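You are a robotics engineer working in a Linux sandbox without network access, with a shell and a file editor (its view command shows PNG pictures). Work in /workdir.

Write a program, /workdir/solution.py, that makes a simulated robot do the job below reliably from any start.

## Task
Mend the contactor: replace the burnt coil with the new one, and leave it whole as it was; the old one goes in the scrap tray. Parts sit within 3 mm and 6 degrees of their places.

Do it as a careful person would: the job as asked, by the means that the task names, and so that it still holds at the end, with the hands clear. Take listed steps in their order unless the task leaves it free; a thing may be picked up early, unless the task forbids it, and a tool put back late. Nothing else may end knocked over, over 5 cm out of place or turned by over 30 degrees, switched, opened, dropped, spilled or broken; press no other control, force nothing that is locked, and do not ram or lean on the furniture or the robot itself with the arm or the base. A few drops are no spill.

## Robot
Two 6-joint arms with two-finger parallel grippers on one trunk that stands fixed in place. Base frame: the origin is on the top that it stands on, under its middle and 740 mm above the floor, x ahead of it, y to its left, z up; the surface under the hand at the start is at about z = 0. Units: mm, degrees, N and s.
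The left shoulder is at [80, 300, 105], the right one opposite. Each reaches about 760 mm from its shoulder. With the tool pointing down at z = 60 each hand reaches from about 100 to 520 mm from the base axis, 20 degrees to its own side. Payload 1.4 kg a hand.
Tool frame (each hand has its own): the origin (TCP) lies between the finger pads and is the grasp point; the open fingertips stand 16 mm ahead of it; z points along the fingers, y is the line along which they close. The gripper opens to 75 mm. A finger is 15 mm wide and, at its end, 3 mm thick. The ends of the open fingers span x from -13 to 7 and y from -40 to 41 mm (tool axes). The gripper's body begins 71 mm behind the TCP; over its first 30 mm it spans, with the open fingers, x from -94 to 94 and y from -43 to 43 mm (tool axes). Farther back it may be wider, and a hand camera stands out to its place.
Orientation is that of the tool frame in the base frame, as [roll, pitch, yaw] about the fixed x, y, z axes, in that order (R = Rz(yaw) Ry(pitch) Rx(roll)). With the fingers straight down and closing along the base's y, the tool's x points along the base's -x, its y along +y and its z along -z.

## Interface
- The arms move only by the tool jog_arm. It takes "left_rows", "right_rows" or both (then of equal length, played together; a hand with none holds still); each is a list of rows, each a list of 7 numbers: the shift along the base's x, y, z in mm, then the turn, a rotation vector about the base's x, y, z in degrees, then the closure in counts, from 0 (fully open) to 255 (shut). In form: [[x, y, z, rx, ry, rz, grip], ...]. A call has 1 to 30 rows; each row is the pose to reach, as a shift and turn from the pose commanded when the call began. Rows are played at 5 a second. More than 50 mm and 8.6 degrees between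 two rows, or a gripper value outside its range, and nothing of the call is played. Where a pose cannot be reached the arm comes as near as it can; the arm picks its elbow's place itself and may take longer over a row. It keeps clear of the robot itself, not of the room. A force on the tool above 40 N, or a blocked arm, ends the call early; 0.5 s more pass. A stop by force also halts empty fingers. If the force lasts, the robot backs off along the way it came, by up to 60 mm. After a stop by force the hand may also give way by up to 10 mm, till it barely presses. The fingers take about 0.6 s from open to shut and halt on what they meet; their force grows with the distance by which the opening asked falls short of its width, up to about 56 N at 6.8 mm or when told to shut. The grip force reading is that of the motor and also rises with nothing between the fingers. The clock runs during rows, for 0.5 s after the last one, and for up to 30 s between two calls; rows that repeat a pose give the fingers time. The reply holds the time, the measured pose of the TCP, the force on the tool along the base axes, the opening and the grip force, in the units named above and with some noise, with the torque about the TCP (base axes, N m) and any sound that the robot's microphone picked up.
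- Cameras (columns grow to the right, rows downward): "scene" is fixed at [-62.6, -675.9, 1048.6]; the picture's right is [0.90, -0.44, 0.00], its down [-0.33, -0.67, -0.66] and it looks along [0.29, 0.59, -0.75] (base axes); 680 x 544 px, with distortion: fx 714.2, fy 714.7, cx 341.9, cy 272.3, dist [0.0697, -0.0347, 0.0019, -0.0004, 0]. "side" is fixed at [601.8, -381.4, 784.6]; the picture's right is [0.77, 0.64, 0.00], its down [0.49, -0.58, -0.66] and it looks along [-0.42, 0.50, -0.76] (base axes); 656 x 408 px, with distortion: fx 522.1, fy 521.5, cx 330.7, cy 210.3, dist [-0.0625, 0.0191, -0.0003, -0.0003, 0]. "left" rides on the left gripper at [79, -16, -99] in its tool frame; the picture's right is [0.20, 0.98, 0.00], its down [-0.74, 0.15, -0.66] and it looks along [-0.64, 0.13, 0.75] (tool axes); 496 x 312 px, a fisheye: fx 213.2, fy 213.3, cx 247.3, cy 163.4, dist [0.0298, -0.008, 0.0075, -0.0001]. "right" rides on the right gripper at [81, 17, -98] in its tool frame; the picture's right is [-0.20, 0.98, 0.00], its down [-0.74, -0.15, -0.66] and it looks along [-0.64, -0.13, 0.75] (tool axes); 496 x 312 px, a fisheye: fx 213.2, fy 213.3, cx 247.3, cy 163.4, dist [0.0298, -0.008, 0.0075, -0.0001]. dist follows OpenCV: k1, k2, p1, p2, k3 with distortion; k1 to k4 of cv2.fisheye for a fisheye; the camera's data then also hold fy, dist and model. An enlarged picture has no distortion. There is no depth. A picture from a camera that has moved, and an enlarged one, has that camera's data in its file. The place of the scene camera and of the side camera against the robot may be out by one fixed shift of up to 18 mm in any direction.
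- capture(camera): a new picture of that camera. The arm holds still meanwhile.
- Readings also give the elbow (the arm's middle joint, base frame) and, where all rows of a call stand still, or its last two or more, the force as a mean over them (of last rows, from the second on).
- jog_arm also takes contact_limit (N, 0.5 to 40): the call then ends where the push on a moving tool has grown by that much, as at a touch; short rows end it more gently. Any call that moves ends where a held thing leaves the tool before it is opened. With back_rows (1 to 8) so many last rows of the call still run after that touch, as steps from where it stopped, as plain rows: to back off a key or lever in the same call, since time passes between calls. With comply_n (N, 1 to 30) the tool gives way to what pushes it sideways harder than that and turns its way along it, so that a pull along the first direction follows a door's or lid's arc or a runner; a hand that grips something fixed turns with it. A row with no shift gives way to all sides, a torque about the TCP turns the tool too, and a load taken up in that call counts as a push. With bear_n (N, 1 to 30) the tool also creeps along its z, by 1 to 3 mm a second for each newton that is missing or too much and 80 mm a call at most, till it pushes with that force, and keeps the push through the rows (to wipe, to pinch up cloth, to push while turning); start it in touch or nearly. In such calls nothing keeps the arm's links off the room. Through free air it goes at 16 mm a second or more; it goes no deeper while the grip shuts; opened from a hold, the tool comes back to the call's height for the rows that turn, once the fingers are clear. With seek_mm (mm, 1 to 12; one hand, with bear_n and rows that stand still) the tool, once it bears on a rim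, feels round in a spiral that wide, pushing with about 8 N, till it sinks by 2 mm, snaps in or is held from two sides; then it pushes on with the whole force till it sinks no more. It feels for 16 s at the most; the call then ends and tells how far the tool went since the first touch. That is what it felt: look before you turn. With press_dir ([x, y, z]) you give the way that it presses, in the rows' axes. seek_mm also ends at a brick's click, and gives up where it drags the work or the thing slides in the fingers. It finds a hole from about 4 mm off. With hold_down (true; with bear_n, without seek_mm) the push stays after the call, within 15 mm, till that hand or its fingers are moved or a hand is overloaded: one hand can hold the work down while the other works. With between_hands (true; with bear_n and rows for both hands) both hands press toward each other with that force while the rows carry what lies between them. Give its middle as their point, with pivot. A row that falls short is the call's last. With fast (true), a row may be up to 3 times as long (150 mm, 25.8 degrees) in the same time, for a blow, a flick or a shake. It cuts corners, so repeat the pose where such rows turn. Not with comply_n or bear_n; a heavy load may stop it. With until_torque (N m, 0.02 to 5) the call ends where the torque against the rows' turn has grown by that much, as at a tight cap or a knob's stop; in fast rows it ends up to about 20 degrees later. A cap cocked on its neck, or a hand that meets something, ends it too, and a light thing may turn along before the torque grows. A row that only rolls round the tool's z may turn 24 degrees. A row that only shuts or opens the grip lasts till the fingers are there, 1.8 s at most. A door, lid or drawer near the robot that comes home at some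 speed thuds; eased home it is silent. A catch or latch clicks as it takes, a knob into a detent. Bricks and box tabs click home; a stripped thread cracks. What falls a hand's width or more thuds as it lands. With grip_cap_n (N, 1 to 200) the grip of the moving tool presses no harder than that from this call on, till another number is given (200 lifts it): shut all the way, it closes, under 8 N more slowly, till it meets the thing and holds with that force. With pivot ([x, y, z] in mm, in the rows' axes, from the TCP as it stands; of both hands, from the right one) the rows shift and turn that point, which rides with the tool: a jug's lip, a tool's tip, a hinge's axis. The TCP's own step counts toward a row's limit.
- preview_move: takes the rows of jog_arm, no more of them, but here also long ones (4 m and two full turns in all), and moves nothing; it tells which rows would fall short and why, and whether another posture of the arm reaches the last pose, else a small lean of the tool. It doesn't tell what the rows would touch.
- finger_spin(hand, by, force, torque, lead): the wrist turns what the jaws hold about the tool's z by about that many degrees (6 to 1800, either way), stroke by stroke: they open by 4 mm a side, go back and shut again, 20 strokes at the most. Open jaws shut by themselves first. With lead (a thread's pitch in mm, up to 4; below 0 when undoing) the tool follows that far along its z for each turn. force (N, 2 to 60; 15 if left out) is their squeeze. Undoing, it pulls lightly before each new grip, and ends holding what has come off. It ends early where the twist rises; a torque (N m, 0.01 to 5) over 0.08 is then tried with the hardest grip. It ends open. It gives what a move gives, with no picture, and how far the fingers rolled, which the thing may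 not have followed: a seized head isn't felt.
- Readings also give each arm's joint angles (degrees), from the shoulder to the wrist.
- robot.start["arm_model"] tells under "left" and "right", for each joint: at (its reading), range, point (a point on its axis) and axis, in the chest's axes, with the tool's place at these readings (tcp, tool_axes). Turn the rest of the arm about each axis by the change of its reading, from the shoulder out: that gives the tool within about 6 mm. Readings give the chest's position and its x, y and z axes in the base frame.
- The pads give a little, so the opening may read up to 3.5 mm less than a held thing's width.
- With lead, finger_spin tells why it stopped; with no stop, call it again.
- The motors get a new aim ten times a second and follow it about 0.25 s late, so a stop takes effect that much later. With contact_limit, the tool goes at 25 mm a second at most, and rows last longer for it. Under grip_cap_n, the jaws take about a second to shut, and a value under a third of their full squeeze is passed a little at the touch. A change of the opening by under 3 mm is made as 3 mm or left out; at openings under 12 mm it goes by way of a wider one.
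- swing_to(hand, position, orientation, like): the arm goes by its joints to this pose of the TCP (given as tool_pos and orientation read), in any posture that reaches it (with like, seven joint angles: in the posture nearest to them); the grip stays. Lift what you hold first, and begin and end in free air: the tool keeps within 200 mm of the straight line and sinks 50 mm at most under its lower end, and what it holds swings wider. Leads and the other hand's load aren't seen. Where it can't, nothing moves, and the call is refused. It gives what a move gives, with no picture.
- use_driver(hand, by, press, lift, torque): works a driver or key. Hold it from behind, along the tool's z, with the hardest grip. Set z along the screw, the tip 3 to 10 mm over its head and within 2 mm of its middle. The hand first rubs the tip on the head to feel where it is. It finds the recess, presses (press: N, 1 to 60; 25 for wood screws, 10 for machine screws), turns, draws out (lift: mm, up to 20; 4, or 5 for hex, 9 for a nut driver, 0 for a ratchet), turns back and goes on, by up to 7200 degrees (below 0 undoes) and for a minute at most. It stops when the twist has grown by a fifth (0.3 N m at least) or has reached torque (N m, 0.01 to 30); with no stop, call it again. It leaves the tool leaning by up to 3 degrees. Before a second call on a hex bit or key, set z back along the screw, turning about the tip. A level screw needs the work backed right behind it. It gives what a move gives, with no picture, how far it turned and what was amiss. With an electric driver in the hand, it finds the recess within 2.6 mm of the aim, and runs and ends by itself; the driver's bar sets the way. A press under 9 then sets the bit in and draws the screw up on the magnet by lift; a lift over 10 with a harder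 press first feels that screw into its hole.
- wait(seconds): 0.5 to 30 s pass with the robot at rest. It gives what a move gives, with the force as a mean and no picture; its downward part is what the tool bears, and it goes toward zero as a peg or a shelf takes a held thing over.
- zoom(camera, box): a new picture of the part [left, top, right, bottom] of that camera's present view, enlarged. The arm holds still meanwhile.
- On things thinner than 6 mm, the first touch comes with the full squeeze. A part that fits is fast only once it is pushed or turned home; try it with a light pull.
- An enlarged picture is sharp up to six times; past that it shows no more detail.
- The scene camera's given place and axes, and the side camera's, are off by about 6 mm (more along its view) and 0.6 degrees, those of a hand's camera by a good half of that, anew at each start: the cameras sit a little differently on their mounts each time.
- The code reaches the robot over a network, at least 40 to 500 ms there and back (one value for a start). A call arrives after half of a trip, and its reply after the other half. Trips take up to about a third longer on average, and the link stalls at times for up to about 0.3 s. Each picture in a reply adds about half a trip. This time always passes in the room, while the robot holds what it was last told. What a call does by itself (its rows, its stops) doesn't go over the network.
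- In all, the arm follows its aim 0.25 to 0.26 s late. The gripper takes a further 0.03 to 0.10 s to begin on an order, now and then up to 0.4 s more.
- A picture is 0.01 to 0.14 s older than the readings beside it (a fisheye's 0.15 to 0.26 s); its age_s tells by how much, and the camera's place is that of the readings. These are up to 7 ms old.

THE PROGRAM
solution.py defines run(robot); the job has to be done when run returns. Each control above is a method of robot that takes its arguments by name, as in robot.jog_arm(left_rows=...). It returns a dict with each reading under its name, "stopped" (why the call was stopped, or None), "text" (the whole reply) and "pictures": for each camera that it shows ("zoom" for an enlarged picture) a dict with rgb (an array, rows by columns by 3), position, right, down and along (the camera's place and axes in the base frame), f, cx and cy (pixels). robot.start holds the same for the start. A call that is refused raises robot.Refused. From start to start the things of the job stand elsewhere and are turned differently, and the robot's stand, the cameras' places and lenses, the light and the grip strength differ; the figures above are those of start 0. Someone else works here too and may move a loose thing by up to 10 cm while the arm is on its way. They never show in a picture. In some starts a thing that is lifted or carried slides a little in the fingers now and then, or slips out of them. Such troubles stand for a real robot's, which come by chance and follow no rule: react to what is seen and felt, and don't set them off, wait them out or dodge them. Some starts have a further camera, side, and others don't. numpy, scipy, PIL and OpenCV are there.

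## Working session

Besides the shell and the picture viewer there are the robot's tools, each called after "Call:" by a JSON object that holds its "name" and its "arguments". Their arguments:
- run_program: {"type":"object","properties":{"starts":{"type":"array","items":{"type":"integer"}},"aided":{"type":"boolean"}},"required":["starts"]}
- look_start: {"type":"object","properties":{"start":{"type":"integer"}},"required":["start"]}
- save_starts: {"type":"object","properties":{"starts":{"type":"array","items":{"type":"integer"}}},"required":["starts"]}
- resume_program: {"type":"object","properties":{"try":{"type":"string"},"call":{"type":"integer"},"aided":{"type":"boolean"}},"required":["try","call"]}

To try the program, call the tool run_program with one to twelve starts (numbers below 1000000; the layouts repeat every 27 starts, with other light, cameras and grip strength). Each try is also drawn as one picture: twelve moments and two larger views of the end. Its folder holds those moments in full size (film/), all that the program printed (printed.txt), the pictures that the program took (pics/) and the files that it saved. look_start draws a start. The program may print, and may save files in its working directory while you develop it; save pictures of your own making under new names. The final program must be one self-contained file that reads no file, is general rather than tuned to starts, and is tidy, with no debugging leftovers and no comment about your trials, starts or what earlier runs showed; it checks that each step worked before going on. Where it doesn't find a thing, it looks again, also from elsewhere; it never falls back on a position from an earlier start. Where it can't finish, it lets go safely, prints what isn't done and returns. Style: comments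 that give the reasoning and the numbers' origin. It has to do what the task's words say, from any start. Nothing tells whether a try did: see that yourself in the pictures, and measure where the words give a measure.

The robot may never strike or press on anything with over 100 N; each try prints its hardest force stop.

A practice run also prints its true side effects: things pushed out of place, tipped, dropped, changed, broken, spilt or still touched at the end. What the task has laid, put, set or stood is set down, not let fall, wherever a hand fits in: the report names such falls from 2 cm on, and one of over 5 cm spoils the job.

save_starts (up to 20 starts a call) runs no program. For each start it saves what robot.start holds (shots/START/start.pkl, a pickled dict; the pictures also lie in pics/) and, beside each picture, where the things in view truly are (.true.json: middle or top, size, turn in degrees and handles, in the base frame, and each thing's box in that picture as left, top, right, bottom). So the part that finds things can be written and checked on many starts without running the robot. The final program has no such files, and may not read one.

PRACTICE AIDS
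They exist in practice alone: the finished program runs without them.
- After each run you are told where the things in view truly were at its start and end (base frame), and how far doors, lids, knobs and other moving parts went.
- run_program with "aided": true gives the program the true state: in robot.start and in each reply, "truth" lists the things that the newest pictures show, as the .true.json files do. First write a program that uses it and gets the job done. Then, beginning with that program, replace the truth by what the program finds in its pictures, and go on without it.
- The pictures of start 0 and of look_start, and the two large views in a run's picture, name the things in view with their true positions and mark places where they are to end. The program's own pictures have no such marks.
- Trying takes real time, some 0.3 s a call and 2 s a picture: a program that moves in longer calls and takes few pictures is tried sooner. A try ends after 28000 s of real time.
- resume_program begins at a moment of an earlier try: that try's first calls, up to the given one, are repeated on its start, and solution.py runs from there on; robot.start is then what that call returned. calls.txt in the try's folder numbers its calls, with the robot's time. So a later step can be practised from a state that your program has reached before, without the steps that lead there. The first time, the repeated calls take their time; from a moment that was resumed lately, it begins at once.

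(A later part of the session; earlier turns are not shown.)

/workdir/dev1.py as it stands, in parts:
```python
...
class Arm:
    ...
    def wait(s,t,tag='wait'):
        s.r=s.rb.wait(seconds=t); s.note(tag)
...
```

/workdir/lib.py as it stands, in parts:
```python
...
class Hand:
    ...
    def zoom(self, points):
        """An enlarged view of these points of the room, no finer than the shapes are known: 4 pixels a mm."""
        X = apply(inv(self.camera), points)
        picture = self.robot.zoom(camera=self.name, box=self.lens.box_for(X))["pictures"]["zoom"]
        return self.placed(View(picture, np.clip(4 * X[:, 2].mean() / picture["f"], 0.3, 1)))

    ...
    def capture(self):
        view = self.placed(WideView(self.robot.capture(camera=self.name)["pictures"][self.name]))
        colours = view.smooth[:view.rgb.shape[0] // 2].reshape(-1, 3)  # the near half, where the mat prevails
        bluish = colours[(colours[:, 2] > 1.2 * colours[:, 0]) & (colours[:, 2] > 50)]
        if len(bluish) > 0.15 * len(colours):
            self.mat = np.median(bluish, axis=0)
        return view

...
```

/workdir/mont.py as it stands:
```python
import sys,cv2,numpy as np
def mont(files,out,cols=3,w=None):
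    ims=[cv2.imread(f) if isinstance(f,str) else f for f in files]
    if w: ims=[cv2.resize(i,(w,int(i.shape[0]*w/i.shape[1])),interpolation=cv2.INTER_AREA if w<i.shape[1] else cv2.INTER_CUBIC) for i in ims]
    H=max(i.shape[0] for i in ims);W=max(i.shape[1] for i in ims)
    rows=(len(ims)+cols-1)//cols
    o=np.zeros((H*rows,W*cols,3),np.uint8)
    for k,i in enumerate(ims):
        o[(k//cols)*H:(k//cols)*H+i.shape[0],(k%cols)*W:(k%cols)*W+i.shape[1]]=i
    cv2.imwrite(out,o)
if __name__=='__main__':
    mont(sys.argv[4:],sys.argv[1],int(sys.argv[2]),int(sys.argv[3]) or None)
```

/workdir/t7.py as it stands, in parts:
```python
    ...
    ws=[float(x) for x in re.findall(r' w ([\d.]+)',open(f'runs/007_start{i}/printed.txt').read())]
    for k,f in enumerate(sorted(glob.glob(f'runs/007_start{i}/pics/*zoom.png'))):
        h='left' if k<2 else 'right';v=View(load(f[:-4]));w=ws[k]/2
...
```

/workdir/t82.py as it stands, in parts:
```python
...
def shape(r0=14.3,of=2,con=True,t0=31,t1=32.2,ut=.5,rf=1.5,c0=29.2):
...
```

Call:
{"name": "run_program", "arguments": {"starts": [52,53,1000,1003,1006,1009,1012,1015,1018,1021,1023,1026]}}

```text
start 52: the program ran to its end; ended at 609 s after 337 calls; force stops 0; side effects: none; picture: runs/050_start52/film.png
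truly, at the start (base frame, mm): new coil middle [393.0, 140.0, 16.0], turned -146.0 degrees; contactor cover middle [300.0, -20.0, 69.0], turned -90.0 degrees; scrap tray top [391.0, -304.0, 3.0], turned -98.0 degrees; scrap tray middle [391.0, -304.0, 18.0], turned -98.0 degrees; leaflet middle [550.0, 21.0, 133.0], turned -91.0 degrees; green coil middle [150.0, -480.0, 25.0], turned 9.0 degrees
truly, at the end (base frame, mm): new coil middle [301.0, -21.0, 36.0], turned -90.0 degrees; return spring middle [301.0, -21.0, 58.0], turned -94.0 degrees; contact carrier middle [301.0, -20.0, 79.0], turned -90.0 degrees; contactor cover middle [300.0, -20.0, 69.0], turned -90.0 degrees; burnt coil middle [390.0, -306.0, 20.0], turned -95.0 degrees; scrap tray top [391.0, -304.0, 3.0], turned -98.0 degrees; green coil middle [150.0, -480.0, 25.0], turned 9.0 degrees; scrap tray middle [391.0, -304.0, 18.0], turned -98.0 degrees
The contactor is mended, and the burnt coil is in the scrap tray.

start 53: the program ran to its end; ended at 554 s after 327 calls; force stops 0; side effects: none; picture: runs/050_start53/film.png
truly, at the start (base frame, mm): new coil middle [300.0, 220.0, 16.0], turned -122.0 degrees; contactor cover middle [300.0, 80.0, 69.0], turned -90.0 degrees; scrap tray top [342.0, -229.0, 3.0], turned -87.0 degrees; scrap tray middle [342.0, -229.0, 18.0], turned -87.0 degrees; leaflet middle [555.0, 85.0, 133.0], turned -89.0 degrees; green coil middle [150.0, -380.0, 25.0], turned 9.0 degrees
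truly, at the end (base frame, mm): new coil middle [301.0, 79.0, 36.0], turned -90.0 degrees; return spring middle [301.0, 79.0, 58.0], turned -93.0 degrees; contactor cover middle [300.0, 80.0, 69.0], turned -90.0 degrees; burnt coil middle [339.0, -228.0, 20.0], turned -60.0 degrees; scrap tray top [342.0, -229.0, 3.0], turned -87.0 degrees; green coil middle [150.0, -380.0, 25.0], turned 9.0 degrees; scrap tray middle [342.0, -229.0, 18.0], turned -87.0 degrees
The contactor is mended, and the burnt coil is in the scrap tray.

start 1000: the program ran to its end; ended at 577 s after 337 calls; force stops 0; side effects: none; picture: runs/050_start1000/film.png
truly, at the start (base frame, mm): new coil middle [133.0, -31.0, 16.0], turned 52.0 degrees; contactor cover middle [250.0, -20.0, 69.0], turned -90.0 degrees; scrap tray top [269.0, -176.0, 3.0], turned -88.0 degrees; scrap tray middle [269.0, -176.0, 18.0], turned -88.0 degrees; leaflet middle [485.0, -103.0, 133.0], turned -88.0 degrees; green coil middle [100.0, -480.0, 25.0], turned 9.0 degrees
truly, at the end (base frame, mm): new coil middle [250.0, -21.0, 36.0], turned -90.0 degrees; return spring middle [250.0, -21.0, 58.0], turned -91.0 degrees; contactor cover middle [250.0, -20.0, 69.0], turned -90.0 degrees; burnt coil middle [269.0, -177.0, 20.0], turned -62.0 degrees; scrap tray top [269.0, -176.0, 3.0], turned -88.0 degrees; green coil middle [100.0, -480.0, 25.0], turned 9.0 degrees; scrap tray middle [269.0, -176.0, 18.0], turned -88.0 degrees
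The contactor is mended, and the burnt coil is in the scrap tray.

start 1003: the program ran to its end; ended at 621 s after 355 calls; force stops 0; side effects: none; picture: runs/050_start1003/film.png
truly, at the start (base frame, mm): new coil middle [250.0, 79.0, 16.0], turned -160.0 degrees; contactor cover middle [300.0, -70.0, 69.0], turned -90.0 degrees; scrap tray top [468.0, -320.0, 3.0], turned -100.0 degrees; scrap tray middle [468.0, -320.0, 18.0], turned -100.0 degrees; leaflet middle [504.0, 12.0, 133.0], turned -99.0 degrees; green coil middle [150.0, -530.0, 25.0], turned 9.0 degrees
truly, at the end (base frame, mm): new coil middle [301.0, -69.0, 36.0], turned 90.0 degrees; contactor cover middle [300.0, -70.0, 69.0], turned -90.0 degrees; burnt coil middle [467.0, -319.0, 20.0], turned -92.0 degrees; scrap tray top [468.0, -320.0, 3.0], turned -100.0 degrees; green coil middle [150.0, -530.0, 25.0], turned 9.0 degrees; scrap tray middle [468.0, -320.0, 18.0], turned -100.0 degrees
The contactor is mended, and the burnt coil is in the scrap tray.

start 1006: the program ran to its end; ended at 623 s after 345 calls; force stops 0; side effects: none; picture: runs/050_start1006/film.png
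truly, at the start (base frame, mm): new coil middle [330.0, 143.0, 16.0], turned -21.0 degrees; contactor cover middle [350.0, 30.0, 69.0], turned -90.0 degrees; scrap tray top [377.0, -206.0, 3.0], turned -105.0 degrees; scrap tray middle [377.0, -206.0, 18.0], turned -105.0 degrees; green coil middle [200.0, -430.0, 25.0], turned 9.0 degrees; leaflet middle [598.0, 86.0, 133.0], turned -94.0 degrees
truly, at the end (base frame, mm): new coil middle [351.0, 29.0, 36.0], turned -90.0 degrees; return spring middle [351.0, 29.0, 58.0], turned -94.0 degrees; contactor cover middle [350.0, 30.0, 69.0], turned -90.0 degrees; burnt coil middle [375.0, -207.0, 20.0], turned -59.0 degrees; scrap tray top [377.0, -206.0, 3.0], turned -105.0 degrees; green coil middle [200.0, -430.0, 25.0], turned 9.0 degrees; scrap tray middle [377.0, -206.0, 18.0], turned -105.0 degrees
The contactor is mended, and the burnt coil is in the scrap tray.

start 1009: the program ran to its end; ended at 612 s after 370 calls; force stops 0; side effects: none; picture: runs/050_start1009/film.png
truly, at the start (base frame, mm): new coil middle [200.0, 164.0, 16.0], turned 39.0 degrees; contactor cover middle [350.0, 130.0, 69.0], turned -90.0 degrees; scrap tray top [312.0, -106.0, 3.0], turned -123.0 degrees; green coil middle [200.0, -330.0, 25.0], turned 9.0 degrees; scrap tray middle [312.0, -106.0, 18.0], turned -123.0 degrees; leaflet middle [598.0, 149.0, 133.0], turned -84.0 degrees
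truly, at the end (base frame, mm): new coil middle [351.0, 129.0, 36.0], turned -90.0 degrees; return spring middle [351.0, 129.0, 58.0], turned -94.0 degrees; contactor cover middle [350.0, 130.0, 69.0], turned -90.0 degrees; burnt coil middle [314.0, -101.0, 20.0], turned -152.0 degrees; scrap tray top [312.0, -106.0, 3.0], turned -123.0 degrees; green coil middle [200.0, -330.0, 25.0], turned 9.0 degrees; scrap tray middle [312.0, -106.0, 18.0], turned -123.0 degrees
The contactor is mended, and the burnt coil is in the scrap tray.

start 1012: the program ran to its end; ended at 821 s after 424 calls; force stops 0; side effects: none; picture: runs/050_start1012/film.png
truly, at the start (base frame, mm): new coil middle [437.0, 80.0, 16.0], turned 6.0 degrees; contactor cover middle [350.0, 80.0, 69.0], turned -90.0 degrees; scrap tray top [298.0, -142.0, 3.0], turned -67.0 degrees; scrap tray middle [298.0, -142.0, 18.0], turned -67.0 degrees; green coil middle [200.0, -380.0, 25.0], turned 9.0 degrees; leaflet middle [615.0, 168.0, 133.0], turned -91.0 degrees
truly, at the end (base frame, mm): new coil middle [351.0, 79.0, 36.0], turned -90.0 degrees; contact carrier middle [349.0, 80.0, 79.0], turned -91.0 degrees; contactor cover middle [350.0, 80.0, 69.0], turned -90.0 degrees; scrap tray top [298.0, -142.0, 3.0], turned -67.0 degrees; green coil middle [200.0, -380.0, 25.0], turned 9.0 degrees; scrap tray middle [298.0, -142.0, 18.0], turned -67.0 degrees
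The contactor is mended, and the burnt coil is in the scrap tray.

start 1015: the program ran to its end; ended at 656 s after 338 calls; force stops 0; side effects: none; picture: runs/050_start1015/film.png
truly, at the start (base frame, mm): new coil middle [357.0, 138.0, 16.0], turned -105.0 degrees; contactor cover middle [350.0, -20.0, 69.0], turned -90.0 degrees; scrap tray top [464.0, -321.0, 3.0], turned -126.0 degrees; scrap tray middle [464.0, -321.0, 18.0], turned -126.0 degrees; leaflet middle [540.0, 108.0, 133.0], turned -85.0 degrees; green coil middle [200.0, -480.0, 25.0], turned 9.0 degrees
truly, at the end (base frame, mm): new coil middle [351.0, -19.0, 36.0], turned -90.0 degrees; contactor cover middle [350.0, -20.0, 69.0], turned -90.0 degrees; burnt coil middle [462.0, -322.0, 20.0], turned -89.0 degrees; scrap tray top [464.0, -321.0, 3.0], turned -126.0 degrees; green coil middle [200.0, -480.0, 25.0], turned 9.0 degrees; scrap tray middle [464.0, -321.0, 18.0], turned -126.0 degrees
The contactor is mended, and the burnt coil is in the scrap tray.

start 1018: the program ran to its end; ended at 646 s after 371 calls; force stops 0; side effects: none; picture: runs/050_start1018/film.png
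truly, at the start (base frame, mm): new coil middle [221.0, 170.0, 16.0], turned -17.0 degrees; contactor cover middle [300.0, 80.0, 69.0], turned -90.0 degrees; scrap tray top [339.0, -93.0, 3.0], turned -74.0 degrees; scrap tray middle [339.0, -93.0, 18.0], turned -74.0 degrees; leaflet middle [526.0, 46.0, 133.0], turned -91.0 degrees
truly, at the end (base frame, mm): new coil middle [301.0, 79.0, 36.0], turned -90.0 degrees; return spring middle [301.0, 79.0, 58.0], turned -95.0 degrees; contactor cover middle [300.0, 80.0, 69.0], turned -90.0 degrees; scrap tray top [339.0, -93.0, 3.0], turned -74.0 degrees; green coil middle [150.0, -380.0, 25.0], turned 9.0 degrees
The contactor is mended, and the burnt coil is in the scrap tray.

start 1021: the program ran to its end; ended at 548 s after 333 calls; force stops 0; side effects: none; picture: runs/050_start1021/film.png
truly, at the start (base frame, mm): new coil middle [241.0, 107.0, 16.0], turned 104.0 degrees; contactor cover middle [300.0, -70.0, 69.0], turned -90.0 degrees; scrap tray top [409.0, -377.0, 3.0], turned -84.0 degrees; scrap tray middle [409.0, -377.0, 18.0], turned -84.0 degrees; leaflet middle [572.0, -55.0, 133.0], turned -94.0 degrees; green coil middle [150.0, -530.0, 25.0], turned 9.0 degrees
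truly, at the end (base frame, mm): new coil middle [301.0, -69.0, 36.0], turned 90.0 degrees; contactor cover middle [300.0, -70.0, 69.0], turned -90.0 degrees; burnt coil middle [409.0, -376.0, 20.0], turned -91.0 degrees; scrap tray top [409.0, -377.0, 3.0], turned -84.0 degrees; green coil middle [150.0, -530.0, 25.0], turned 9.0 degrees; scrap tray middle [409.0, -377.0, 18.0], turned -84.0 degrees
The contactor is mended, and the burnt coil is in the scrap tray.

start 1023: the program ran to its end; ended at 1512 s after 632 calls; force stops 0; side effects: none; picture: runs/050_start1023/film.png
truly, at the start (base frame, mm): new coil middle [454.0, -63.0, 16.0], turned 157.0 degrees; contactor cover middle [350.0, -70.0, 69.0], turned -90.0 degrees; scrap tray top [413.0, -218.0, 3.0], turned -95.0 degrees; scrap tray middle [413.0, -218.0, 18.0], turned -95.0 degrees; green coil middle [200.0, -530.0, 25.0], turned 9.0 degrees; leaflet middle [627.0, -64.0, 133.0], turned -90.0 degrees
truly, at the end (base frame, mm): new coil middle [351.0, -69.0, 36.0], turned 90.0 degrees; contactor cover middle [350.0, -70.0, 69.0], turned -90.0 degrees; burnt coil middle [413.0, -218.0, 20.0], turned -63.0 degrees; scrap tray top [413.0, -218.0, 3.0], turned -95.0 degrees; green coil middle [200.0, -530.0, 25.0], turned 9.0 degrees; scrap tray middle [413.0, -218.0, 18.0], turned -95.0 degrees
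The contactor is mended, and the burnt coil is in the scrap tray.

start 1026: the program ran to its end; ended at 6382 s after 2570 calls; force stops 0; side effects: none; picture: runs/050_start1026/film.png
truly, at the start (base frame, mm): new coil middle [371.0, 173.0, 16.0], turned 78.0 degrees; contactor cover middle [300.0, 80.0, 69.0], turned -90.0 degrees; scrap tray top [285.0, -127.0, 3.0], turned -109.0 degrees; scrap tray middle [285.0, -127.0, 18.0], turned -109.0 degrees; leaflet middle [567.0, 107.0, 133.0], turned -88.0 degrees; green coil middle [150.0, -380.0, 25.0], turned 9.0 degrees
truly, at the end (base frame, mm): new coil middle [301.0, 79.0, 36.0], turned 90.0 degrees; return spring middle [454.0, 239.0, 15.0], turned 88.0 degrees; contact carrier middle [317.0, 245.0, 25.0], turned 2.0 degrees; contactor cover middle [337.0, 435.0, 45.0], turned -59.0 degrees; burnt coil middle [285.0, -122.0, 20.0], turned -149.0 degrees; scrap tray top [285.0, -127.0, 3.0], turned -109.0 degrees; green coil middle [150.0, -380.0, 25.0], turned 9.0 degrees; scrap tray middle [285.0, -127.0, 18.0], turned -109.0 degrees
Giving up (the spring was not found). Not done: spring into its seat, carrier into its seat, cover into its seat.
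```

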